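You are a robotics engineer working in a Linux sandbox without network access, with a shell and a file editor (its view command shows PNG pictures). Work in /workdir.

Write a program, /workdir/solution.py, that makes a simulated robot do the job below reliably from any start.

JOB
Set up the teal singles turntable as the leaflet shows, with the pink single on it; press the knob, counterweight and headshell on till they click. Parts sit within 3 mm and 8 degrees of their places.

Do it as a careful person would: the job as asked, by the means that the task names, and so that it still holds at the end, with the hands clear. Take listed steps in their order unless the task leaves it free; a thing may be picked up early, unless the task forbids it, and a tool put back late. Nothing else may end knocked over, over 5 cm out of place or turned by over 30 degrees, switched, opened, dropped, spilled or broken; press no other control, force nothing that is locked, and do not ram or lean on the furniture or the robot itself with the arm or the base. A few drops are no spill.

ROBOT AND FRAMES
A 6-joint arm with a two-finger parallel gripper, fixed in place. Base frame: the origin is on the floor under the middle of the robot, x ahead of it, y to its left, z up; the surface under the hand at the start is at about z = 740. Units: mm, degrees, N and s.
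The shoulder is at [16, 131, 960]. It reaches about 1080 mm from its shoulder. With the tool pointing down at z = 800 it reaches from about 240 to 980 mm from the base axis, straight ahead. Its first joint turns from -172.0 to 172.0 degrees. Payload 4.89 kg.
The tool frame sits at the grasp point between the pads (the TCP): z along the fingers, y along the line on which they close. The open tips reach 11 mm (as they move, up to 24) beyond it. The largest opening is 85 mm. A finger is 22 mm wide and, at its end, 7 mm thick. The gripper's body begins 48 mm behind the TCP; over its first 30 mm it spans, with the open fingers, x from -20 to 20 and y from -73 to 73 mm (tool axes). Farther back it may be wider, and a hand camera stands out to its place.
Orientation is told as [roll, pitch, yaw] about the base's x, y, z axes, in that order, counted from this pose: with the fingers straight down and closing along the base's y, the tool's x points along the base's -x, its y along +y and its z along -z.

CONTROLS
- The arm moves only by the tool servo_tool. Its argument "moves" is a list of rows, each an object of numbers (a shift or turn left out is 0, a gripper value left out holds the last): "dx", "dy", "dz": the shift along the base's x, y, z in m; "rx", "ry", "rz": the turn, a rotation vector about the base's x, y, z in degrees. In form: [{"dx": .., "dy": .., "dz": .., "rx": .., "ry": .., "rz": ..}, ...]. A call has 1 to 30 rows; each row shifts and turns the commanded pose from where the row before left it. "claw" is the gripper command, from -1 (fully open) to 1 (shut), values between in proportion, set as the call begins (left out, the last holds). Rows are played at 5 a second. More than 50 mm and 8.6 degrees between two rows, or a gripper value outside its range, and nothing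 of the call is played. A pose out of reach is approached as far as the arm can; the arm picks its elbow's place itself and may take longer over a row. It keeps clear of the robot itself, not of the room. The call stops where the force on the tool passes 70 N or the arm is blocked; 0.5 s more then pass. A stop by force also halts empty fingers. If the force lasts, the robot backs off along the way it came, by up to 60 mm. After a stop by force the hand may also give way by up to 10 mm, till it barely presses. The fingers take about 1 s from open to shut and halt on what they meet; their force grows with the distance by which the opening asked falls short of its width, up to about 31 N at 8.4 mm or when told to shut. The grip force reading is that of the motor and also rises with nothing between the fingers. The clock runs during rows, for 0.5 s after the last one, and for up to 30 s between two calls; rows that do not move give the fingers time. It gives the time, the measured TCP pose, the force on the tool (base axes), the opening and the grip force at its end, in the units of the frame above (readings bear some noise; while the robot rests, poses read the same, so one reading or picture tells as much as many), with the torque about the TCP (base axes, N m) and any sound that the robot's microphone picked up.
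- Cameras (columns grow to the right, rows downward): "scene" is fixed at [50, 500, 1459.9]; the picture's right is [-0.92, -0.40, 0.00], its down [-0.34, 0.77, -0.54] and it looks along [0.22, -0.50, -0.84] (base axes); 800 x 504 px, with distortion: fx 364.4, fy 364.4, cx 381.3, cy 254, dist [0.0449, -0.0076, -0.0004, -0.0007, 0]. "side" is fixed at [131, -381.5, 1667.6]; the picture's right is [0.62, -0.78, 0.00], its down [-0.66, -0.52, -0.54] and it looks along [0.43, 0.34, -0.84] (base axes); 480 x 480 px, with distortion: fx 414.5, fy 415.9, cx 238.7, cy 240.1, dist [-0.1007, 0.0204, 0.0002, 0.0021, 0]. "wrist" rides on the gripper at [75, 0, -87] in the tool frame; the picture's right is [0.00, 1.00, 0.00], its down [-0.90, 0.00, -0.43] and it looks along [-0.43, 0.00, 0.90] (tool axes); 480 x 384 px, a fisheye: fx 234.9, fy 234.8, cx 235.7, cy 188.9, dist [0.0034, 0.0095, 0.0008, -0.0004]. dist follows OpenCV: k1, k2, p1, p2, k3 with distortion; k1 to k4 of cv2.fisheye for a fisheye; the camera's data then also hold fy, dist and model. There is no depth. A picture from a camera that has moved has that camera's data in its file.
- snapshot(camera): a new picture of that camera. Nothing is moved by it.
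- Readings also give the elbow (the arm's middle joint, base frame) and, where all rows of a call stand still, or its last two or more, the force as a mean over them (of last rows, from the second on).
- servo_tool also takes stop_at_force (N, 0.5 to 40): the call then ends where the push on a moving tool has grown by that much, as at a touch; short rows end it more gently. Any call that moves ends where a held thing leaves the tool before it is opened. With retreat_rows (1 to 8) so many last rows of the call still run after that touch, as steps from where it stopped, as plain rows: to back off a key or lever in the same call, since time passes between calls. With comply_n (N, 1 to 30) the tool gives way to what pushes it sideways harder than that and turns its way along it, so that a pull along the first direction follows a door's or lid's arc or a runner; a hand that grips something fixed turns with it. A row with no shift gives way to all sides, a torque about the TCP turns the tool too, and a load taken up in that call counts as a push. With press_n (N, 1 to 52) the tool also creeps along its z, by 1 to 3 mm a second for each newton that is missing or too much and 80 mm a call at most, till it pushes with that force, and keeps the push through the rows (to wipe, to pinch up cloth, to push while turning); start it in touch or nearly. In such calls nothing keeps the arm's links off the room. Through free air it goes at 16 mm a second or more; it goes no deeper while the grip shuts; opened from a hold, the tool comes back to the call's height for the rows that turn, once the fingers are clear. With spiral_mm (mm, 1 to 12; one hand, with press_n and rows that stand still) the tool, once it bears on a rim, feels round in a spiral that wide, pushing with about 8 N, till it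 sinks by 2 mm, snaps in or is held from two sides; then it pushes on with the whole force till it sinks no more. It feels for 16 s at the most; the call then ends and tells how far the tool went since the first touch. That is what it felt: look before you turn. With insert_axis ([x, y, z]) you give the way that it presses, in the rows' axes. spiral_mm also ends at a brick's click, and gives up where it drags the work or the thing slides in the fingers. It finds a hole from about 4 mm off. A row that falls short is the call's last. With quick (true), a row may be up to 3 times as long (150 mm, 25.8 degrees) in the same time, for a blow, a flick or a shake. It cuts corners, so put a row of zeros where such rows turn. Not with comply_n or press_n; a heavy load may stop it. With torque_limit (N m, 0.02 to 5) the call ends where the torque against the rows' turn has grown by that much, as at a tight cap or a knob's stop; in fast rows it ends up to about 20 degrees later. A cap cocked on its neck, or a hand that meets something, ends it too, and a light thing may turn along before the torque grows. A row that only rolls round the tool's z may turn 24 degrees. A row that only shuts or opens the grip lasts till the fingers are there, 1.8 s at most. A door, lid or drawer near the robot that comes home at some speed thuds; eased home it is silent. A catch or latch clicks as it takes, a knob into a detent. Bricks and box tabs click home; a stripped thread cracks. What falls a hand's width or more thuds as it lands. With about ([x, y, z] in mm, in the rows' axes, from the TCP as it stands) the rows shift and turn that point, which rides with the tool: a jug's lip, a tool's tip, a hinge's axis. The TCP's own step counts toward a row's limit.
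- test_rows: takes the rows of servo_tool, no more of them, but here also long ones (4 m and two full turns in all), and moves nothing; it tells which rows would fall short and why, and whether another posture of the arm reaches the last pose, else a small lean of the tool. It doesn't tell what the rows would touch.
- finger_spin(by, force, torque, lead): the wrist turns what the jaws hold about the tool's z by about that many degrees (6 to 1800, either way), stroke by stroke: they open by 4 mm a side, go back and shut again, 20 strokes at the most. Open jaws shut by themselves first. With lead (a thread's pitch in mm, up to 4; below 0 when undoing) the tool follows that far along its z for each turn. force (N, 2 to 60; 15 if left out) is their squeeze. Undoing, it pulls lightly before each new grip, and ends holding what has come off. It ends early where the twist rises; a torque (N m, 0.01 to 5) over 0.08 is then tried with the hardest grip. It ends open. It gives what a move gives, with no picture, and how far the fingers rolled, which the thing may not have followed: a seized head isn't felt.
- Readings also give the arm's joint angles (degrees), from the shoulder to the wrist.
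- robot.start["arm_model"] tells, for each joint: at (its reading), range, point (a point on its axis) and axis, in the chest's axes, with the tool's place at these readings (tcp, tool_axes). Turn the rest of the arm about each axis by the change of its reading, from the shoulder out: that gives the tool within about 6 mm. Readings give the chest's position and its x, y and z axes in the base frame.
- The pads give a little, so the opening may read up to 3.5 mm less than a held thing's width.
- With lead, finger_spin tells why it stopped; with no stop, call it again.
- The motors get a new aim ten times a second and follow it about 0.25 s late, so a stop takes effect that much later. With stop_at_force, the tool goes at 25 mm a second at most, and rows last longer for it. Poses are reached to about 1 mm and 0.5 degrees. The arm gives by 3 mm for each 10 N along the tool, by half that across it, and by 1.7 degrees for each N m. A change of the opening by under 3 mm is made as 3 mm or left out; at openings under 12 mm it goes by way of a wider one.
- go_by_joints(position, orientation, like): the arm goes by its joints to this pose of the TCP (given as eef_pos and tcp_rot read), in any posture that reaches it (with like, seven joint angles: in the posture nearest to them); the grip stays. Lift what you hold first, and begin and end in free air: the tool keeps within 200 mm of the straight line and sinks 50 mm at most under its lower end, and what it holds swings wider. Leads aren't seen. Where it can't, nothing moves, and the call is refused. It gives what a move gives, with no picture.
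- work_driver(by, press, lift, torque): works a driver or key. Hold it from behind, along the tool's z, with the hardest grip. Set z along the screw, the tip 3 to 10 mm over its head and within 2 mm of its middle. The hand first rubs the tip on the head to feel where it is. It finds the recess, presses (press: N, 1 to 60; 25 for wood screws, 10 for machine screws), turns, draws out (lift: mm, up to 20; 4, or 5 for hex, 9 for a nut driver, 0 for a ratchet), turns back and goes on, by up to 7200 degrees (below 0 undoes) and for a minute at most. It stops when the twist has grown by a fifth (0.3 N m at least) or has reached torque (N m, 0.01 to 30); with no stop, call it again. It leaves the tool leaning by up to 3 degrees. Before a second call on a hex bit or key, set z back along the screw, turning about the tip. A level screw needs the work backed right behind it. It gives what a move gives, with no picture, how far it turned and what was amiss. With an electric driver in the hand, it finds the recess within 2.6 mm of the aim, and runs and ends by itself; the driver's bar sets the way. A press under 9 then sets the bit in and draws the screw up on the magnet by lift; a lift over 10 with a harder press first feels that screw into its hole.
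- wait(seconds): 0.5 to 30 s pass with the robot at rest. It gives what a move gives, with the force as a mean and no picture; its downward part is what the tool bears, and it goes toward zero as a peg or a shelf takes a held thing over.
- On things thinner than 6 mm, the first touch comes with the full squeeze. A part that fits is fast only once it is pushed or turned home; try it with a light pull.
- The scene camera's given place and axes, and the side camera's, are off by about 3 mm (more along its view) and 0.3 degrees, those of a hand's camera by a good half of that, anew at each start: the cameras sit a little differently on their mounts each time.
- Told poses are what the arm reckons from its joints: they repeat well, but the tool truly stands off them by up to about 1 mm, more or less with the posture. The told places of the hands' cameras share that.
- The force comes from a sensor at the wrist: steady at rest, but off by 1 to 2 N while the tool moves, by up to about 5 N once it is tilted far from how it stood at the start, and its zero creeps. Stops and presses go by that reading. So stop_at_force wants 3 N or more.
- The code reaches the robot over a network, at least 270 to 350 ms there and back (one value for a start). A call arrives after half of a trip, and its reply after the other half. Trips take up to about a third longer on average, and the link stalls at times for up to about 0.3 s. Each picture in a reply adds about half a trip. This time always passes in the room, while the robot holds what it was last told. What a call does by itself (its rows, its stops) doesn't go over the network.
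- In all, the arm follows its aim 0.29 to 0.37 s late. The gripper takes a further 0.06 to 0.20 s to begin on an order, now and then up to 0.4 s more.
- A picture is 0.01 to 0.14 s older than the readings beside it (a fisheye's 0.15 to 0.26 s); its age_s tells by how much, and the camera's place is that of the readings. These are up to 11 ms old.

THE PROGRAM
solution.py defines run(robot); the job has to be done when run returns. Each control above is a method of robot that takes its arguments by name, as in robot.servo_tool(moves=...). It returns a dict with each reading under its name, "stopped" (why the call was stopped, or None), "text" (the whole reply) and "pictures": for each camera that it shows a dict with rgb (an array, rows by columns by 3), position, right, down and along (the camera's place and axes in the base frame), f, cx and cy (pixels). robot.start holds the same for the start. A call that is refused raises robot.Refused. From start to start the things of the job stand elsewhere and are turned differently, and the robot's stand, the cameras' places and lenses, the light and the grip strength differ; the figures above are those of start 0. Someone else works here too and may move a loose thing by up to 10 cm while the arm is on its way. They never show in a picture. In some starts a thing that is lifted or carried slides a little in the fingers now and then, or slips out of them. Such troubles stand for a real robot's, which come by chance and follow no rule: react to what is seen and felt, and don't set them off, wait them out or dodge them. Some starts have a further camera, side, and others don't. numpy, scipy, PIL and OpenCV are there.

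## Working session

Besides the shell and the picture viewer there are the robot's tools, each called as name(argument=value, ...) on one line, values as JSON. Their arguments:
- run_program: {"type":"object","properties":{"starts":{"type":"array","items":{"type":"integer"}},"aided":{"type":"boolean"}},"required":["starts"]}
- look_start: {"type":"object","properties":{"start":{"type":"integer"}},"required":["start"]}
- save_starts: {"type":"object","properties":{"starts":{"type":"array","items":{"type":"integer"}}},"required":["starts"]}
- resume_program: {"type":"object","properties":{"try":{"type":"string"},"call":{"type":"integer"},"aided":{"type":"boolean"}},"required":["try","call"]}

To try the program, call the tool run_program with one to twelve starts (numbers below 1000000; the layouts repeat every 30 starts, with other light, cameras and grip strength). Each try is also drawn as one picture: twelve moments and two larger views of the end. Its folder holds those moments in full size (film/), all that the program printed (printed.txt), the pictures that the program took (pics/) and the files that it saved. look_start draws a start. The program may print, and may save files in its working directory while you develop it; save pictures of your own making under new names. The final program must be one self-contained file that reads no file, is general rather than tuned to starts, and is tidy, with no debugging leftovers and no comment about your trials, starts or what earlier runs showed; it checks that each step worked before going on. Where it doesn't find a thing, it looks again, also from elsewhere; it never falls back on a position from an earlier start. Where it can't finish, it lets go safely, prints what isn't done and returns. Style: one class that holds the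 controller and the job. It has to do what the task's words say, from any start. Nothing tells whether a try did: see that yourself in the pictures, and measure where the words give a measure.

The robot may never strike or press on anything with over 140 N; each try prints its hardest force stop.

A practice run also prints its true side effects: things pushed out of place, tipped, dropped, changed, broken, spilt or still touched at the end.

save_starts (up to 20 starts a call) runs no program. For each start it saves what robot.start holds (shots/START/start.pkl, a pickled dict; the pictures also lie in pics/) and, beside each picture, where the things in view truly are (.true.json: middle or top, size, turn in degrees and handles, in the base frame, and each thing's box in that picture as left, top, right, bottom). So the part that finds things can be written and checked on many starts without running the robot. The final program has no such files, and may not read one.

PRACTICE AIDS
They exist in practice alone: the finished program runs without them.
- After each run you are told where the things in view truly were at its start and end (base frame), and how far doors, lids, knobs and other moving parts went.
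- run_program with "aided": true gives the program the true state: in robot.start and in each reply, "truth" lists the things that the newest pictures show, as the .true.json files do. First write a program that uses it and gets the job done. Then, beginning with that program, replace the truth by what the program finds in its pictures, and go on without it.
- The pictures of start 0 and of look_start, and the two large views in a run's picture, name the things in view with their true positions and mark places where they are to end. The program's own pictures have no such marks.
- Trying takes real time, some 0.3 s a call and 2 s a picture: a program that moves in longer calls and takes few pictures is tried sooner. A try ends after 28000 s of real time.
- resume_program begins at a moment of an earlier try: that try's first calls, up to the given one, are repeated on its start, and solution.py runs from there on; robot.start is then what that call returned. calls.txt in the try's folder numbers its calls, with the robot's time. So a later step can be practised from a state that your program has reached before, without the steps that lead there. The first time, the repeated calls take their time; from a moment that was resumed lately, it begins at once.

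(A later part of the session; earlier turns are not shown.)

```bash
cd /workdir && ls && wc -l src/*.py && cat src/a_geom.py src/b_models.py
```

```text
camlib.py
collect.py
crop.py
data.py
dev.py
lib0.py
meas.py
mont.py
pics
runs
shots
solution.py
src
src_old
start0
t1.py
t10.py
t11.py
t2.py
t3.py
t4.py
t5.py
t6.py
t7.py
t8.py
t9.py
tab.py
tones.pkl
up.py
v
  206 src/a_geom.py
  138 src/b_models.py
  419 src/c_vision.py
  763 total
"""Assembles the teal singles turntable from its loose parts, in the leaflet's order.

Every part has a small solid model. The models are fitted to the hand camera's pictures, grips are
planned against them, and each fit is made by feel and then checked by eye. Units: mm, degrees, N.
"""
from functools import lru_cache
from types import SimpleNamespace

import cv2
import numpy as np
from scipy.spatial.transform import Rotation

X, Y, Z = np.eye(3)


# ---------------------------------------------------------------- poses (4 x 4 matrices)

def unit(v):
    v = np.asarray(v, float)
    return v / np.maximum(np.linalg.norm(v, axis=-1, keepdims=True), 1e-9)


def pose(rotation=np.eye(3), position=(0, 0, 0)):
    T = np.eye(4)
    T[:3, :3], T[:3, 3] = rotation, position
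    return T


def shift(*v):
    return pose(position=np.ravel(v))


def turn(axis, degrees):
    return pose(Rotation.from_rotvec(np.asarray(axis, float) * degrees, degrees=True).as_matrix())


def inverse(T):
    return pose(T[:3, :3].T, -T[:3, :3].T @ T[:3, 3])


def apply(T, points):
    return np.asarray(points, float) @ T[:3, :3].T + T[:3, 3]


def rotation_vector(R):
    return Rotation.from_matrix(R).as_rotvec(degrees=True)


def angle_between(a, b):
    return float(np.degrees(np.arccos(np.clip(unit(a) @ unit(b), -1, 1))))


def heading(v):
    return float(np.degrees(np.arctan2(v[1], v[0])))


def wrap(degrees):
    return (degrees + 180) % 360 - 180


def swing(a, b):
    """The shortest turn that takes direction a to direction b."""
    axis = np.cross(a, b)
    if np.linalg.norm(axis) < 1e-8:
        axis = np.cross(a, X if abs(unit(a)[0]) < 0.9 else Y)
    return turn(unit(axis), angle_between(a, b))


def about(point, T):
    return shift(point) @ T @ shift(-np.asarray(point))


def blend(A, B, t):
    R = turn(rotation_vector(B[:3, :3] @ A[:3, :3].T), t)[:3, :3] @ A[:3, :3]
    return pose(R, A[:3, 3] + t * (B[:3, 3] - A[:3, 3]))


def apart(A, B):
    """Distance and angle between two poses."""
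    return (float(np.linalg.norm(A[:3, 3] - B[:3, 3])),
            float(np.linalg.norm(rotation_vector(A[:3, :3] @ B[:3, :3].T))))


# ---------------------------------------------------------------- solid models

ALONG_Y = turn(X, -90)


def rod(radius, low, high, at=(0, 0), tone=None, top=None, frame=np.eye(4), drawn=True):
    """A cylinder or cone along the z of frame; drawn tells whether its edges show in pictures."""
    return rimmed(SimpleNamespace(round=True, T=frame @ shift(*at, (low + high) / 2), tone=tone, drawn=drawn,
                                  half=np.array([radius, radius, (high - low) / 2]), top=top or radius))


def block(x, y, z, tone=None, frame=np.eye(4), drawn=True):
    span = np.array([x, y, z], float)
    return rimmed(SimpleNamespace(round=False, T=frame @ shift(span.mean(1)), tone=tone, drawn=drawn,
                                  half=(span[:, 1] - span[:, 0]) / 2))


def ring(radius, z, at=(0, 0), frame=np.eye(4)):
    """Points and tangents of a circular edge."""
    a = np.linspace(0, 2 * np.pi, int(np.clip(radius * 3, 12, 72)), endpoint=False)
    points = np.c_[at[0] + radius * np.cos(a), at[1] + radius * np.sin(a), np.full_like(a, z)]
    return np.c_[apply(frame, points), np.c_[-np.sin(a), np.cos(a), 0 * a] @ frame[:3, :3].T]


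def line(a, b):
    """Points and tangents of a straight edge."""
    a, b = np.array(a, float), np.array(b, float)
    n = int(np.clip(np.linalg.norm(b - a) / 2.5, 2, 24))
    t = (np.arange(n)[:, None] + 0.5) / n
    return np.c_[a + t * (b - a), np.tile(unit(b - a), (n, 1))]


def rimmed(s):
    """Adds its edges to a solid: points with tangents, and the points alone as its rim."""
    if s.round:
        edges = [ring(s.half[0], -s.half[2], frame=s.T), ring(s.top, s.half[2], frame=s.T)]
    else:
        corners = [np.array([x, y, z]) for x in (-1, 1) for y in (-1, 1) for z in (-1, 1)]
        edges = [line(apply(s.T, c * s.half), apply(s.T, (c + 2 * axis) * s.half))
                 for c in corners for axis in np.eye(3) if c @ axis < 0]
    s.edges = np.vstack(edges)
    s.rim = s.edges[:, :3] if s.round else np.vstack([s.edges[:, :3], apply(s.T, corners * s.half)])
    return s


def solid_skin(s, spacing):
    """Points on a solid's surface with their normals, about spacing apart."""
    def steps(half):
        n = max(1, int(round(2 * half / spacing)))
        return (np.arange(n) + 0.5) * 2 * half / n - half
    rows = []
    for k in ([2] if s.round else range(3)):
        i, j = (k + 1) % 3, (k + 2) % 3
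        u, v = (g.ravel() for g in np.meshgrid(steps(s.half[i]), steps(s.half[j])))
        for side in (-1, 1):
            face = np.zeros((len(u), 6))
            face[:, i], face[:, j], face[:, k], face[:, 3 + k] = u, v, side * s.half[k], side
            rows.append(face[np.hypot(u, v) < (s.top if side > 0 else s.half[0])] if s.round else face)
    if s.round:
        for z in steps(s.half[2]):
            r = np.interp(z, [-s.half[2], s.half[2]], [s.half[0], s.top])
            a = steps(np.pi * r) / r
            rows.append(np.c_[r * np.cos(a), r * np.sin(a), 0 * a + z, np.cos(a), np.sin(a), 0 * a])
    rows = np.vstack(rows)
    return np.c_[apply(s.T, rows[:, :3]), rows[:, 3:] @ s.T[:3, :3].T]


def pack(placed):
    """Stacks (pose, solid) pairs for distance and sight tests."""
    T = np.array([inverse(P @ s.T) for P, s in placed]).reshape(-1, 4, 4)
    return SimpleNamespace(R=T[:, :3, :3], t=T[:, :3, 3],
                           half=np.array([s.half for _, s in placed]).reshape(-1, 3),
                           core=np.array([min(s.half[0], s.top) if s.round else 0 for _, s in placed]),
                           round=np.array([s.round for _, s in placed], bool))


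def local_points(solids, points):
    return np.asarray(points, float).reshape(-1, 3) @ solids.R.transpose(0, 2, 1) + solids.t[:, None]


def distance(solids, points):
    """Signed distance from each point to the nearest solid."""
    q = np.abs(local_points(solids, points))
    r = solids.round
    q[r, :, 0], q[r, :, 1] = np.hypot(q[r, :, 0], q[r, :, 1]), -1e3
    q -= solids.half[:, None]
    return (np.linalg.norm(np.maximum(q, 0), axis=2) + np.minimum(q.max(2), 0)).min(0, initial=1e3)


def hidden(solids, points, eye, grow=-0.3):
    """Which points a solid hides from the eye."""
    p = local_points(solids, points)
    d = local_points(solids, eye) - p + 1e-9
    half = solids.half[:, None] + grow
    a, b = (-half - p) / d, (half - p) / d
    enter, leave = np.minimum(a, b).max(2), np.maximum(a, b).min(2)
    dd, pd = (d[..., :2] ** 2).sum(2), (p[..., :2] * d[..., :2]).sum(2)
    root = pd ** 2 - dd * ((p[..., :2] ** 2).sum(2) - (solids.core[:, None] + grow) ** 2)
    width = np.sqrt(np.maximum(root, 0))
    r = solids.round[:, None]
    enter = np.where(r, np.maximum(enter, (-pd - width) / dd), enter)
    leave = np.where(r, np.minimum(leave, (-pd + width) / dd), leave)
    return ((enter < leave) & (leave > 0) & (enter < 1)).any(0)


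def model(*solids, symmetric=False, heart=None, radius=None, telling=None):
    """A thing's solids with its edges, its outermost points, and its skin with the tone of each point.

    It is spotted by a blob of its telling tones around its heart; left out, these are its first solid's.
    """
    body = pack([(np.eye(4), s) for s in solids])
    hull = np.vstack([s.rim for s in solids])
    size = float(np.linalg.norm(np.ptp(hull, axis=0)))
    palette = list(dict.fromkeys(s.tone for s in solids if s.tone))
    skins = [(solid_skin(s, max(2.0, size / 45)), palette.index(s.tone)) for s in solids if s.tone]
    skin, tones = np.vstack([k for k, _ in skins]), np.concatenate([[t] * len(k) for k, t in skins])
    outside = distance(body, skin[:, :3] + 0.02 * skin[:, 3:]) > 0
    return SimpleNamespace(solids=solids, body=body, hull=hull, size=size, symmetric=symmetric, palette=palette,
                           edges=np.vstack([s.edges for s in solids if s.drawn]), skin=skin[outside],
                           tones=tones[outside], middle=(hull.min(0) + hull.max(0)) / 2,
                           telling=[palette.index(tone) for tone in telling or palette[:1]],
                           heart=solids[0].T[:3, 3] if heart is None else np.array(heart, float),
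                           radius=radius or solids[0].half[0])


# ---------------------------------------------------------------- the things of the job

TABLE_Z, BOARD_Z, DECK_Z = 740.0, 750.0, 790.0
SPINDLE, WHEEL_PIN, KNOB_SHAFT, POST, REST = (-40, 0), (-40, 55), (58, -86), (95, 50), (95, -30)
TUBE_Z = 31.5
ON_TUBE = dict(at=(0, -TUBE_Z), frame=ALONG_Y)

FITTINGS = [rod(10, 0, 0.6, SPINDLE, 'gold'), rod(3.9, 0, 0.65, SPINDLE, 'black'), rod(2.25, 0, 8.6, (-40, 36.5), 'gold'),
            rod(2.8, 0, 8.5, WHEEL_PIN), rod(2.9, 0, 9.2, KNOB_SHAFT),
            rod(12.8, 0, 11, POST, 'black'), rod(5, 11, 34, POST), rod(3.7, 0, 33, REST, 'black'),
            *[block(x, (-33, -27), z, 'black', drawn=False)
              for x, z in (((86, 104), (33, 37)), ((84, 89), (37, 48)), ((101, 106), (37, 48)))]]

MODELS = {
    'deck': model(*FITTINGS),
    'board': model(
        block((-170, 170), (-420, 420), (-10, 0), 'felt'),
        *[block(*span, 'wood', drawn=False) for span in (
            ((-105, -65), (335, 375), (0, 28)), ((-78, -58), (-329, -321), (0, 28)),
            ((-141, -136), (-214, -196), (0, 2.5)), ((-120, -115), (-214, -196), (0, 2.5)))],
        *[rod(*size, 'wood', drawn=False) for size in (
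            (36, 0, 45, (62, -300)), (17.5, 45, 50, (62, -300)), (4, 0, 16, (-68, -245)))], heart=(0, 0, 0), radius=250),
    'base': model(block((-140, 140), (-110, 110), (-40, 0), 'teal'), *FITTINGS, heart=(0, 0, 0), radius=110),
    'hub': model(rod(24.7, 0, 9, tone='gold'), rod(3.4, 9, 30, tone='steel'), rod(3.4, 30, 32.5, top=1.5),
                 rod(3.9, -23.2, 0, tone='steel'), symmetric=True),
    'wheel': model(rod(15, 0.2, 9.8, tone='black'), rod(11.2, 0.15, 9.85, tone='gold'), rod(3.3, 0.1, 9.9),
                   symmetric=True, radius=12, telling=['gold']),
    'platter': model(rod(75, 0, 16, tone='black'), rod(75.05, 0.5, 15, tone='steel', drawn=False),
                     rod(61.1, 15, 16.05, tone='steel'), rod(3.5, 15, 16.1, tone='black'),
                     rod(15.7, 15, 16.1, (43, 0)), rod(15.7, 15, 16.1, (-43, 0)), telling=['black', 'steel']),
    'adapter': model(rod(18.7, 0, 8, tone='orange'), rod(18.7, 8, 13.1, tone='orange', top=14),
                     rod(3.4, -0.05, 13.15), symmetric=True),
    'knob': model(rod(11, 0.1, 15.9, tone='cream'), rod(3.5, 0.05, 1, tone='shade'), symmetric=True),
    'tonearm': model(rod(10.5, 0, 39.7, tone='black'), rod(6, 10, 20, tone='black', **ON_TUBE),
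                     rod(3.8, 20, 40.4, tone='steel', **ON_TUBE), rod(3.7, -104, -10, tone='steel', **ON_TUBE),
                     block((-5.2, 5.2), (-115.6, -104), (TUBE_Z - 5.2, TUBE_Z + 5.1), 'black')),
    'headshell': model(block((-7.9, 7.9), (-35.7, -8), (1, 3.9), 'black'),
                       block((-7.7, 7.7), (-33.3, -9.2), (-11.7, 1), 'red'),
                       block((-5.9, 5.9), (-8, 0), (-4.8, 4.6), 'black'),
                       block((-2.5, 2.5), (0, 7), (-2.3, 2.7), 'steel'),
                       heart=(0, -18, -3), radius=11, telling=['black', 'red']),
    'weight': model(rod(12.8, -9, 9, tone='steel'), rod(5.7, -9.05, 9.05), symmetric=True),
    'single': model(rod(87.5, 0, 2, tone='pink'), rod(44.8, -0.05, 2.05, tone='cream'), rod(19, -0.1, 2.1),
                    symmetric=True, telling=['pink', 'cream']),
}
LEAFLET = block((0, 400), (-420, 420), (-20, 320), frame=shift(186, 0, -10) @ turn(Y, 29.5))
TABLE = block((150, 1500), (-1200, 1500), (TABLE_Z - 100, TABLE_Z))


# ---------------------------------------------------------------- the hand and the arm

DOWN = pose(np.diag([-1.0, 1, -1]))
HAND_CAMERA = shift(75, 0, -87) @ turn(Y, -25.5) @ turn(Z, 90)


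def tip_reach(gap):
    """How far the finger tips stand beyond the TCP at an opening."""
    return float(np.sqrt(57.5 ** 2 - (gap / 2 - 5.7) ** 2) - 33)


def finger_solids(gap):
    tip, y = tip_reach(gap), gap / 2
    solids = []
    for side in (np.eye(4), turn(Z, 180)):
        solids += [block((-11, 11), (y, y + 7.5), (tip - 38, tip), frame=side),
                   block((-8, 8), (y + 7, y + 13), (tip - 38, tip - 14), frame=side),
                   block((-14, 14), (y + 1, y + 15), (tip - 52, tip - 36), frame=side)]
        for width, a, b in ((12, (y + 12, tip - 47), (y + 25.5, tip - 52)),
                            (12, (y + 25.5, tip - 51), (56.5 + gap * 0.07, -63.5 - gap * 0.27)),
                            (19.5, (y + 7.5, tip - 44.5), (13.2, -77.5))):
            run = np.array([0, b[0] - a[0], b[1] - a[1]])
            solids.append(block((-width, width), (-6, 6), (-5, np.linalg.norm(run) + 5),
                                frame=side @ shift(0, *a) @ swing(Z, run)))
    return solids


PALM = [block((-32, 32), (-38, 38), (-100, -62)), rod(44, -190, -95), block((-62, -38), (-20, 20), (-135, -92)),
        block((-17, 17), (-17, 17), (-28, 2), frame=HAND_CAMERA), block((40, 80), (-8, 8), (-135, -100))]


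@lru_cache(None)
def hand(gap):
    """The hand at an opening (whole mm): its solids, and points all over it."""
    solids = finger_solids(gap)
    points = [s.rim for s in solids[:2] + solids[6:8]]
    points += [solid_skin(s, 5 if i % 6 == 0 else 9)[:, :3] for i, s in enumerate(solids)]
    points += [s.rim[::-3] for s in solids + PALM] + [solid_skin(s, 20)[:, :3] for s in PALM]
    points = np.vstack(points)
    _, keep = np.unique(np.round(points / np.where(points[:, 2:] > -10, 2.5, 9)), axis=0, return_index=True)
    return SimpleNamespace(solids=solids + PALM[:2], points=points[keep])


SHOULDER = np.array([60.0, 0, 960])
UPPER_ARM, FOREARM, SIDESTEP, WRIST, TOOL = 425.0, 392.0, 134.0, 100.0, 242.0
JOINT_RANGE = np.array([[-168, 168], [-93, 110], [3, 162], [-62, 269], [-165, 165], [-171, 171]])


def arm_pose(joints):
    """The tool's pose at six joint angles, and the centres of the wrist's housings."""
    q1, q2, q3, q4, q5, q6 = np.radians(joints)
    out, left = np.array([np.cos(q1), np.sin(q1), 0]), np.array([-np.sin(q1), np.cos(q1), 0])
    elbow = SHOULDER + UPPER_ARM * (np.sin(q2) * out + np.cos(q2) * Z)
    wrist = elbow + FOREARM * (np.sin(q2 + q3) * out + np.cos(q2 + q3) * Z)
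    link = np.cos(q2 + q3 - q4) * out - np.sin(q2 + q3 - q4) * Z
    z = np.cos(q5) * left + np.sin(q5) * np.cross(left, link)
    x = -np.cos(q6) * link - np.sin(q6) * np.cross(z, link)
    knuckle = wrist + SIDESTEP * left + WRIST * link
    housings = np.array([wrist, wrist + SIDESTEP / 2 * left, wrist + SIDESTEP * left, knuckle, knuckle - 20 * z])
    return pose(np.c_[x, np.cross(z, x), z], knuckle + TOOL * z), housings


def arm_joints(T, wrist=1):
    """Joint angles for a tool pose with the wrist bent the usual way (1) or flipped (-1); None if out of reach."""
    x, z = T[:3, 0], T[:3, 2]
    knuckle = T[:3, 3] - TOOL * z - SHOULDER
    if np.hypot(*knuckle[:2]) < 260:
        return None
    q1 = np.arctan2(knuckle[1], knuckle[0]) - np.arcsin(SIDESTEP / np.hypot(*knuckle[:2]))
    out, left = np.array([np.cos(q1), np.sin(q1), 0]), np.array([-np.sin(q1), np.cos(q1), 0])
    link = wrist * unit(np.cross(z, left))
    ahead, up = (knuckle - WRIST * link) @ np.c_[out, Z]
    cosine = (ahead ** 2 + up ** 2 - UPPER_ARM ** 2 - FOREARM ** 2) / (2 * UPPER_ARM * FOREARM)
    if abs(cosine) > 1:
        return None
    q3 = np.arccos(cosine)
    q2 = np.arctan2(ahead, up) - np.arctan2(FOREARM * np.sin(q3), UPPER_ARM + FOREARM * cosine)
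    joints = np.degrees([q1, q2, q3, q2 + q3 - np.arctan2(-link[2], link @ out),
                         wrist * np.arccos(np.clip(z @ left, -1, 1)), np.arctan2(-x @ np.cross(z, link), -x @ link)])
    joints[3] = wrap(joints[3] - 100) + 100
    within = (joints >= JOINT_RANGE[:, 0]).all() and (joints <= JOINT_RANGE[:, 1]).all()
    return joints if within and abs(joints[4]) > 12 else None


def tool_at(position, yaw=0.0, pitch=0.0):
    """The tool pointing down, leant away from its camera by pitch and then turned by yaw."""
    return shift(position) @ turn(Z, yaw) @ turn(Y, -pitch) @ DOWN
```

```bash
cd /workdir && cat src/c_vision.py
```

```text
# ---------------------------------------------------------------- pictures

# Lightness, warmth and tint of each surface against the table's colour: means, then spreads.
TONES = {
    'table': ((0.03, 0, 0), (0.16, 0.018, 0.015)),
    'felt': ((-0.33, 0.157, 0.005), (0.16, 0.025, 0.017)),
    'wood': ((-0.2, 0.25, 0.01), (0.27, 0.06, 0.025)),
    'cream': ((0.05, 0.075, -0.012), (0.18, 0.027, 0.017)),
    'steel': ((-0.05, 0, 0.003), (0.17, 0.05, 0.022)),
    'black': ((-1.1, 0, 0.005), (0.25, 0.045, 0.032)),
    'shade': ((-0.85, 0.12, 0), (0.25, 0.08, 0.04)),
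    'gold': ((-0.45, 0.83, -0.24), (0.22, 0.2, 0.08)),
    'orange': ((-0.45, 0.8, 0.13), (0.2, 0.15, 0.07)),
    'red': ((-0.95, 0.45, 0.58), (0.2, 0.15, 0.2)),
    'pink': ((-0.13, 0.04, 0.7), (0.16, 0.06, 0.15)),
    'teal': ((-0.22, -0.15, -0.33), (0.18, 0.05, 0.08)),
}
WIDE, NARROW = (10, 8, 6, 4, 3, 2, 2, 1.5), (4, 3, 2, 2, 1.5, 1.5)
AXES = [Z] + [(turn(Z, yaw) @ turn(Y, tilt))[:3, 2] for tilt, step in ((35, 60), (90, 30))
              for yaw in range(0, 6 * step, step)]
LEVEL = np.diag([0, 0, 1e4, 1e5, 1e5, 0])
TO_TONE = np.float32([[1 / 3, 1 / 3, 1 / 3], [0.5, 0.366, -0.866], [0.866, -1.366, 0.5]])


def table_colour(rgb):
    """The colour of the bright, plain surface that fills most of a picture taken from high above."""
    pixels = cv2.resize(rgb[10:220, 30:450], None, fx=0.25, fy=0.25, interpolation=cv2.INTER_AREA).reshape(-1, 3) + 1.0
    pixels = pixels[(pixels.max(1) < 252) & (pixels.max(1) < 1.3 * pixels.min(1))]
    return np.median(pixels[pixels.sum(1) >= np.percentile(pixels.sum(1), 60)], 0).astype(np.float32)


def felt_cast(view, board):
    """The factor on each colour by which the felt in a view differs from its known tone."""
    shape = MODELS['board']
    uv, shown = to_pixels(view, apply(board, shape.skin[shape.skin[:, 5] > 0.5, :3]))
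    miss = sample(view.colour, uv[shown]) - TONES['felt'][0]
    miss = np.median(miss[(np.abs(miss) < (0.4, 0.07, 0.07)).all(1)], 0) * (0, 1.1, 1.1)
    return np.exp(np.linalg.solve(TO_TONE, miss)).astype(np.float32)


def exposed(rgb, white):
    """The table's colour at this picture's exposure, judged by whatever table, felt or deck it shows."""
    colour = np.log(cv2.resize(rgb[10:300, 100:380], (56, 58), interpolation=cv2.INTER_AREA) / white + 0.05) @ TO_TONE.T
    levels = [np.zeros(1)]
    for name, lit in (('table', 0.05), ('felt', -0.33), ('teal', -0.23)):
        mean, spread = TONES[name]
        like = (np.abs(colour[..., 1:] - mean[1:]) < 2 * np.array(spread[1:])).all(-1)
        levels.append(colour[like & (colour[..., 0] > np.percentile(colour[..., 0], 90) - 0.7), 0] - lit)
    return white * np.float32(np.exp(np.median(np.concatenate(levels))))


def make_view(picture, mount, white, gap):
    """Prepares a picture of the hand camera; mount is the correction to its told place."""
    rgb = picture['rgb'].astype(np.float32)
    rgb /= exposed(rgb, white)
    u, _, v = np.linalg.svd(np.array([picture['right'], picture['down'], picture['along']], float).T)
    told = pose(u @ v, picture['position'])
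    lab = cv2.GaussianBlur(cv2.cvtColor(np.clip(0.72 * rgb, 0, 1), cv2.COLOR_RGB2Lab), (0, 0), 0.6)
    lab *= np.float32([1, 1.5, 1.5])
    colour = np.log(cv2.GaussianBlur(rgb, (0, 0), 0.7) + 0.05) @ TO_TONE.T
    small = np.clip(cv2.resize(colour, None, fx=0.25, fy=0.25, interpolation=cv2.INTER_AREA) * (50, 200, 200) + 150, 0, 255)
    around = (cv2.medianBlur(small.round().astype(np.uint8), 35) - np.float32(150)) / np.float32([50, 200, 200])
    view = SimpleNamespace(told=told, T=told @ mount, dist=picture['dist'], size=np.array(rgb.shape[1::-1]),
                           focal=np.array([picture['f'], picture['fy']]), centre=np.array([picture['cx'], picture['cy']]),
                           across=cv2.Scharr(lab, -1, 1, 0) / 32, downward=cv2.Scharr(lab, -1, 0, 1) / 32,
                           colour=colour, around=cv2.resize(around, rgb.shape[1::-1]), likelihoods={},
                           hand=[(told @ inverse(HAND_CAMERA), s) for s in hand(round(gap)).solids])
    view.clear = 1 - cover(view, view.hand, 4).astype(np.float32)
    return view


def to_pixels(view, points):
    """Projects base-frame points into a fisheye view; also returns which of them it shows."""
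    q = (np.asarray(points, float) - view.T[:3, 3]) @ view.T[:3, :3]
    r = np.maximum(np.sqrt(q[..., 0] ** 2 + q[..., 1] ** 2), 1e-9)
    theta = np.arctan2(r, q[..., 2])
    t2, k = np.minimum(theta * theta, 2), view.dist
    scale = theta * (1 + t2 * (k[0] + t2 * (k[1] + t2 * (k[2] + t2 * k[3])))) / r
    u, v = (q[..., i] * scale * view.focal[i] + view.centre[i] for i in (0, 1))
    return np.stack([u, v], -1), (theta < 1.08) & (u > 4) & (v > 4) & (u < view.size[0] - 5) & (v < view.size[1] - 5)


def sample(image, uv):
    """An image's values at pixel places of any shape."""
    n = uv.size // 2
    places = np.zeros(((n // 256 + 1) * 256, 2), np.float32)
    places[:n] = uv.reshape(-1, 2)
    values = cv2.remap(image, places.reshape(-1, 256, 2), None, cv2.INTER_LINEAR, borderMode=cv2.BORDER_REPLICATE)
    return values.reshape(len(places), -1)[:n].reshape(uv.shape[:-1] + image.shape[2:])


def cover(view, placed, grow):
    """The pixels that (pose, solid) pairs cover, widened by grow."""
    mask = np.zeros(view.size[::-1], np.uint8)
    for T, solid in placed:
        uv = to_pixels(view, apply(T, solid.rim))[0]
        cv2.fillConvexPoly(mask, cv2.convexHull(uv.round().astype(np.int32)), 1)
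    return cv2.dilate(mask, np.ones((2 * grow + 1,) * 2, np.uint8)) > 0


def likelihood(view, tone):
    """How well each pixel's colour suits a tone; the tone None is the colour of its wider surroundings."""
    if tone not in view.likelihoods:
        mean, spread = TONES[tone] if tone else (view.around, (0.16, 0.022, 0.018))
        miss = (view.colour - np.float32(mean)) / np.float32(spread)
        miss[..., 0] = np.maximum(miss[..., 0], -0.45 * miss[..., 0])
        misfit = cv2.transform(miss ** 2, np.ones((1, 3)))
        view.likelihoods[tone] = -4.5 * np.log1p(misfit / 6) - np.float32(np.log(np.prod(spread)))
    return view.likelihoods[tone]


def scene_for(name, view, where, held=False):
    """A view set up for seeking one thing among the known others: what hides it, and the odds of its tones."""
    shape = MODELS[name]
    others = [(T, s) for other, T in where.items() if other != name for s in MODELS[other].solids]
    bare = np.ones(view.size[::-1], np.uint8)
    if 'board' in where and name != 'board':
        corners = apply(where['board'], [(-164, -414, 0), (164, -414, 0), (164, 414, 0), (-164, 414, 0)])
        edge = np.vstack([line(corners[i - 1], corners[i])[:, :3] for i in range(4)])
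        cv2.fillPoly(bare, [to_pixels(view, edge)[0].round().astype(np.int32)], 0)
    ground = np.where(bare > 0, likelihood(view, 'table'), np.float32(0)).clip(2)
    if shape.radius < 50:
        ground = np.maximum(ground, likelihood(view, None))
    for tone in {s.tone for _, s in others} - {None}:
        mask = cover(view, [(T, s) for T, s in others if s.tone == tone or (tone, s.tone) == ('wood', 'felt')], 2)
        if mask.any():
            ground = np.where(mask, np.maximum(ground, likelihood(view, tone)), ground)
    clear = np.ones_like(view.clear) if held else view.clear
    own = np.stack([likelihood(view, tone) for tone in shape.palette])
    least = np.float32([[[-2 - np.log(np.prod(TONES[tone][1]))]] for tone in shape.palette])
    odds = np.clip((own - ground) / 2.5, np.clip((own - least) / 2 - 0.25, -1, -0.25), 1)
    odds = np.maximum(odds - (own.max(0) - own) / 3, -1) * clear
    return SimpleNamespace(**{**vars(view), 'clear': clear}, odds=odds, blockers=pack(others + view.hand * held))


# ---------------------------------------------------------------- fitting models to pictures

def outline(shape, T, view):
    """The edge points of a thing at T that a view shows: places, pixels and normals in the picture."""
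    eye = apply(inverse(T), view.T[:3, 3])
    rows = [shape.edges]
    for s in shape.solids:
        if s.round and s.drawn and s.half[2] > 1.4:
            e = (eye - s.T[:3, 3]) @ s.T[:3, :3]
            slope = (s.top - s.half[0]) / (2 * s.half[2])
            cosine = ((s.top + s.half[0]) / 2 + slope * e[2]) / max(np.hypot(e[0], e[1]), 1e-6)
            for side in (-1, 1) if abs(cosine) < 1 else ():
                a = np.arctan2(e[1], e[0]) + side * np.arccos(cosine)
                out = np.array([np.cos(a), np.sin(a), 0])
                rows.append(line(*apply(s.T, [out * s.half[0] - s.half[2] * Z, out * s.top + s.half[2] * Z])))
    rows = np.vstack(rows)
    rows = rows[~hidden(shape.body, rows[:, :3], eye)]
    points = apply(T, rows[:, :3])
    uv, shown = to_pixels(view, points)
    tangent = to_pixels(view, points + 0.2 * rows[:, 3:] @ T[:3, :3].T)[0] - uv
    shown &= (sample(view.clear, uv) > 0.99) & ~hidden(view.blockers, points + 1.5 * unit(view.T[:3, 3] - points),
                                                       view.T[:3, 3], 0)
    return points[shown], uv[shown], unit(tangent[shown]) @ np.array([[0, 1], [-1, 0]])


def find_edges(view, uv, normal, reach):
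    """Searches along each normal for a colour edge; returns its offset in pixels and its strength."""
    step = 0.5 if reach < 4 else 1.0
    offsets = np.arange(-reach - step, reach + 1.5 * step, step)
    places = uv[:, None] + offsets[None, :, None] * normal[:, None]
    dx, dy, nx, ny = sample(view.across, places), sample(view.downward, places), normal[:, None, :1], normal[:, None, 1:]
    square, along = np.linalg.norm(dx * nx + dy * ny, axis=2), np.linalg.norm(dx * ny - dy * nx, axis=2)
    inner = square[:, 1:-1]
    strength = np.maximum(inner - 0.7 * along[:, 1:-1] - 0.5, 0) * ((inner >= square[:, :-2]) & (inner >= square[:, 2:]))
    strength = strength / (strength + 2.5)
    best = np.argmax(strength * np.exp(-(offsets[1:-1] / reach) ** 2), 1)
    i = np.arange(len(uv))
    a, b, c = square[i, best], square[i, best + 1], square[i, best + 2]
    return offsets[best + 1] + step * np.clip(0.5 * (a - c) / np.minimum(a - 2 * b + c, -1e-6), -1, 1), strength[i, best]


def edge_equations(shape, T, view, reach, pivot):
    """How each edge's offset answers to a shift of the thing and a turn about pivot; offsets; weights."""
    points, uv, normal = outline(shape, T, view)
    offset, strength = find_edges(view, uv, normal, reach)
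    pull = ((to_pixels(view, points[:, None] + 0.1 * np.eye(3))[0] - uv[:, None]) * normal[:, None]).sum(2) / 0.1
    weight = strength / (1 + (offset / (0.3 * reach)) ** 2)
    return np.c_[pull, np.radians(np.cross(points - pivot, pull))], offset, weight


def moved(T, step, pivot):
    return shift(step[:3]) @ about(pivot, turn(step[3:], 1)) @ T


def fit(shape, T, views, reaches=NARROW, prior=None):
    """Refines a thing's pose on its edges. prior is (pose, 6 x 6 stiffness of shift and turn)."""
    for reach in reaches:
        pivot = apply(T, shape.middle)
        H, g = np.diag([0.3] * 3 + [0.03] * 3), np.zeros(6)
        for view in views:
            J, offset, weight = edge_equations(shape, T, view, reach, pivot)
            H, g = H + (J.T * weight) @ J, g + (J.T * weight) @ offset
        if prior is not None:
            P, stiffness = prior
            H = H + stiffness
            g = g + stiffness @ np.r_[apply(P, shape.middle) - pivot, rotation_vector(P[:3, :3] @ T[:3, :3].T)]
        T = moved(T, np.linalg.solve(H, g), pivot)
    return T


def support(shape, T, view):
    """How far a view bears a pose out: the share of the thing in sight, and how well tones and edges agree."""
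    points, eye = apply(T, shape.skin[:, :3]), view.T[:3, 3]
    towards = unit(eye - points)
    facing = (towards * (shape.skin[:, 3:] @ T[:3, :3].T)).sum(1).clip(0)
    facing *= ~hidden(shape.body, shape.skin[:, :3], apply(inverse(T), eye))
    uv, shown = to_pixels(view, points)
    shown &= (facing > 0) & (sample(view.clear, uv) > 0.99)
    shown[shown] = ~hidden(view.blockers, (points + 1.5 * towards)[shown], eye, 0)
    u, v = uv[shown].round().astype(int).T
    area = facing[shown].sum()
    tones = facing[shown] @ view.odds[shape.tones[shown], v, u]
    offset, strength = find_edges(view, *outline(shape, T, view)[1:], 2)
    edges = strength * np.exp(-(offset / 0.9) ** 2)
    return SimpleNamespace(share=area / max(facing.sum(), 1), tones=tones / max(area, 1), edges=edges.sum() / (len(edges) + 1),
                           score=2 * (tones - 0.15 * area) / len(points) + 3 * (edges - 0.2).sum() / (len(shape.edges) + 20))


def tone_scores(shape, poses, views, count=220):
    """A quick score by tones alone, for many poses at once."""
    pick = np.random.default_rng(0).permutation(len(shape.skin))[:count]
    turned = poses[:, :3, :3].transpose(0, 2, 1)
    points, normals = shape.skin[pick, :3] @ turned + poses[:, None, :3, 3], shape.skin[pick, 3:] @ turned
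    total = np.zeros(len(poses))
    for view in views:
        facing = (normals @ unit(view.T[:3, 3] - points[:, 0])[..., None])[..., 0].clip(0)
        uv, shown = to_pixels(view, points)
        uv = (uv * shown[..., None] + 0.5).astype(int)
        total += (view.odds[shape.tones[pick], uv[..., 1], uv[..., 0]] * facing * shown).sum(1)
    lowest = points[..., 2].min(1)
    afloat = np.abs(lowest[:, None] - (TABLE_Z, BOARD_Z + 1, DECK_Z + 4)).min(1)
    return 4 * total / len(pick) - len(views) * (0.04 * (afloat - 2).clip(0, 6) + 0.1 * (TABLE_Z - 1 - lowest).clip(0))


def climb(shape, poses, views, free, rounds=8, tries=24):
    """Improves each pose by random steps that shrink; free weighs the three shifts and the three turns."""
    rng = np.random.default_rng(1)
    arms = np.sqrt((np.cross((shape.hull - shape.heart)[:, None], np.eye(3)) ** 2).sum(2).mean(0))
    scale = (2.5 + shape.radius / 10) * np.r_[1, 1, 1, np.degrees(1.3 / arms)] * free
    for k in range(rounds):
        steps = rng.normal(size=(len(poses) * tries, 6)) * scale * 0.8 ** k * (rng.random((len(poses) * tries, 6)) < 0.5)
        steps[::tries] = 0
        trials = np.repeat(poses, tries, 0)
        turned = trials[:, :3, :3] @ Rotation.from_rotvec(steps[:, 3:], degrees=True).as_matrix()
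        trials[:, :3, 3] += steps[:, :3] + (trials[:, :3, :3] - turned) @ shape.heart
        trials[:, :3, :3] = turned
        scores = tone_scores(shape, trials, views).reshape(-1, tries)
        poses = trials[scores.argmax(1) + tries * np.arange(len(poses))]
    return poses, scores.max(1)


def lying(shape, poses, floor):
    """The poses moved up or down to touch a level floor."""
    poses = poses.copy()
    poses[:, 2, 3] = floor - (poses[:, 2, :3] @ shape.hull.T).min(1)
    return poses


def settled(shape, T, solids):
    """The pose lowered from a little above until the thing meets the table or one of the solids."""
    T = shift(0, 0, 12) @ T
    for _ in range(5):
        points = apply(T, shape.hull[::3])
        T = shift(0, 0, -min(distance(solids, points).min(), points[:, 2].min() - TABLE_Z)) @ T
    return T


def differ(shape, A, B):
    """How far two poses of a thing are apart, in mm and degrees, its symmetry aside."""
    gap = float(np.linalg.norm(apply(A, shape.heart) - apply(B, shape.heart)))
    return gap, angle_between(A[:3, 2], B[:3, 2]) if shape.symmetric else apart(A, B)[1]


def distinct(shape, poses, scores, count):
    kept = []
    for T in poses[np.argsort(-scores)[:150]]:
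        if len(kept) < count and all(max(np.divide(differ(shape, T, other), (12, 20))) > 1 for other in kept):
            kept.append(T)
    return np.array(kept)


def spots(shape, views, centre, half, heights, count):
    """The places in a region that look most like a thing in all views."""
    xs, ys = (np.arange(c - h, c + h, max(3, shape.radius / 6)) for c, h in zip(centre, half))
    grid = np.stack(np.meshgrid(xs, ys, heights), -1).reshape(-1, 3)
    total, seen = np.zeros(len(grid)), np.full(len(grid), 1.0)
    for view in views:
        scale = min(0.5, 1.2 * max(view.T[2, 3] - heights[0], 80) / view.focal[0] * 4 / shape.radius)
        blur = 0.55 * scale * shape.radius * view.focal[0] / (1.2 * max(view.T[2, 3] - heights[0], 80))
        small = cv2.resize(view.odds[shape.telling].max(0).clip(0), None, fx=scale, fy=scale, interpolation=cv2.INTER_AREA)
        uv, shown = to_pixels(view, grid)
        blob = cv2.GaussianBlur(small, (0, 0), blur) - 0.8 * cv2.GaussianBlur(small, (0, 0), 3 * blur)
        shown = shown * sample(view.clear, uv)
        total += shown * sample(blob, (uv + 0.5) * scale - 0.5)
        seen += shown
    merit, found = total / seen, []
    for _ in range(count):
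        found.append(grid[merit.argmax()])
        merit[np.linalg.norm((grid - found[-1])[:, :2], axis=1) < 2.2 * shape.radius] = -9
    return found


@lru_cache(None)
def attitudes(name):
    """The ways a thing may lie, as poses with its heart at the origin."""
    shape, long = MODELS[name], name == 'tonearm'
    rolls = range(0, 181, 30) if shape.symmetric else range(0, 360, 45)
    leans = np.array([turn(X, pitch) @ turn(Y, roll) @ shift(-shape.heart) for roll in (rolls if shape.radius < 50 else [0])
                      for pitch in ((-12, -5, 0, 6, 13, 19) if long else [0])])
    return np.vstack([turn(Z, yaw) @ leans for yaw in range(0, 360, 6 if long else 15)])


def twins(name):
    """Turns of a thing after which it may look much the same."""
    shape = MODELS[name]
    if name == 'tonearm':
        return [about(TUBE_Z * Z, turn(Y, roll)) for roll in range(30, 360, 30)]
    axes = [Z] if name == 'base' else [] if shape.radius > 50 else [X] if shape.symmetric else [X, Y, Z]
    return [about(shape.heart, turn(axis, 180)) for axis in axes]


def steadied(shape, found, near, views):
    """Prefers lying flat, or on the side, to a slight lean that the views don't insist on."""
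    axis = found.T[:3, 2]
    upright = abs(axis[2]) > 0.7
    steady = Z * np.sign(axis[2]) if upright else unit(axis * (1, 1, 0))
    if angle_between(axis, steady) > 12 or not (upright or shape.symmetric):
        return found
    T = about(apply(found.T, shape.middle), swing(axis, steady)) @ found.T
    locked = np.eye(3)[:2] if upright else np.cross(Z, steady)[None]
    stiffness = np.zeros((6, 6))
    stiffness[3:, 3:] = 1e4 * locked.T @ locked
    flat = judged(shape, fit(shape, T, near, prior=(T, stiffness)), views)
    return flat if flat.score > found.score - 0.1 * abs(found.score) else found


def seek(name, views, places):
    """The best pose of a thing near each of the places, with its support; the best of them comes first."""
    shape, level = MODELS[name], name == 'base'
    small = shape.radius < 50

    def polished(T, reaches=NARROW):
        return judged(shape, fit(shape, T, near, reaches, (T, LEVEL) if level else None), views)

    results = []
    for place in places:
        near = [view for view in views if to_pixels(view, place)[1]] or views
        poses = shift(place) @ attitudes(name)
        poses = np.vstack([poses] + [lying(shape, poses, floor) for floor in (TABLE_Z, BOARD_Z, DECK_Z)
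                                     if small and -5 < place[2] - floor < 40])
        poses = distinct(shape, poses, tone_scores(shape, poses, near, 110), 6 if shape.symmetric else 14)
        poses, scores = climb(shape, poses, near, (1, 1, not level, small, small, 1))
        if results and scores.max() < 0.1 * len(near):
            continue
        starts = list(distinct(shape, poses, scores, 2 if shape.symmetric or not small else 5))
        if small and shape.symmetric:
            middle = shift(apply(starts[0], shape.middle))
            starts += [settled(shape, middle @ swing(Z, axis) @ shift(-shape.middle), near[0].blockers) for axis in AXES]
        rough = sorted((polished(T, (5, 4, 3) if small else WIDE) for T in starts), key=lambda f: -f.score)[:3]
        best = max((polished(f.T) for f in rough), key=lambda f: f.score)
        for _ in range(2):
            best = max([polished(best.T @ twin) for twin in twins(name)] + [polished(best.T)], key=lambda f: f.score)
        results.append(steadied(shape, best, near, views))
    return sorted(results, key=lambda f: -f.score)


def judged(shape, T, views):
    marks = [support(shape, T, view) for view in views]
    share = sum(m.share for m in marks) + 0.2
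    return SimpleNamespace(T=T, marks=marks, score=sum(m.score for m in marks),
                           tones=sum(m.share * m.tones for m in marks) / share,
                           edges=sum(m.share * m.edges for m in marks) / share)


def find_board(view):
    """The pose of the felt board in a view from high above, with its support."""
    view = scene_for('board', view, {})
    felt = view.odds[0].clip(0) - (likelihood(view, 'table') > 6) * view.clear
    cell, best = 5, (-np.inf, None)
    grid = np.stack(np.meshgrid(np.arange(-90, 91), np.arange(-160, 161), [0]), -1)[:, :, 0] * cell
    for yaw in range(-20, 21, 4):
        frame = shift(760, 0, BOARD_Z) @ turn(Z, yaw)
        uv, shown = to_pixels(view, apply(frame, grid))
        merit = cv2.blur(sample(felt, uv) * shown, (340 // cell + 1, 840 // cell + 1), borderType=cv2.BORDER_CONSTANT)
        best = max(best, (merit.max(), frame @ shift(grid.reshape(-1, 3)[merit.argmax()])), key=lambda b: b[0])
    return judged(MODELS['board'], fit(MODELS['board'], best[1], [view], WIDE, (best[1], LEVEL)), [view])


def calibrate(things, mount):
    """The hand camera's mount that best suits several level things, each (shape, pose, views), and their poses."""
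    poses, n = [T for _, T, _ in things], 6 * len(things)
    firmness = np.diag([0.3] * 3 + [3] * 3)
    for reach in (5, 4, 3, 2, 2, 1.5, 1.5):
        H, g = np.eye(n + 6) * 0.01, np.zeros(n + 6)
        H[n:, n:] += firmness
        g[n:] = -firmness @ np.r_[mount[:3, 3], rotation_vector(mount[:3, :3])]
        for k, (shape, start, views) in enumerate(things):
            pivot, own = apply(poses[k], shape.middle), np.arange(6 * k, 6 * k + 6)
            H[np.ix_(own, own)] += np.diag([0, 0, 10, 1e4, 1e4, 0])
            g[own[2]] += 10 * (start[2, 3] - poses[k][2, 3])
            for view in views:
                view.T = view.told @ mount
                J, offset, weight = edge_equations(shape, poses[k], view, reach, pivot)
                lever = np.radians(np.cross(pivot - view.T[:3, 3], J[:, :3]))
                J = np.c_[J, -J[:, :3] @ view.T[:3, :3], -(J[:, 3:] + lever) @ view.T[:3, :3]]
                both = np.r_[own, n:n + 6]
                H[np.ix_(both, both)] += (J.T * weight) @ J
                g[both] += (J.T * weight) @ offset
        steps = np.linalg.solve(H, g).reshape(-1, 6)
        poses = [moved(T, step, apply(T, thing[0].middle)) for T, step, thing in zip(poses, steps, things)]
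        mount = mount @ moved(np.eye(4), steps[-1], np.zeros(3))
    return mount, poses
```

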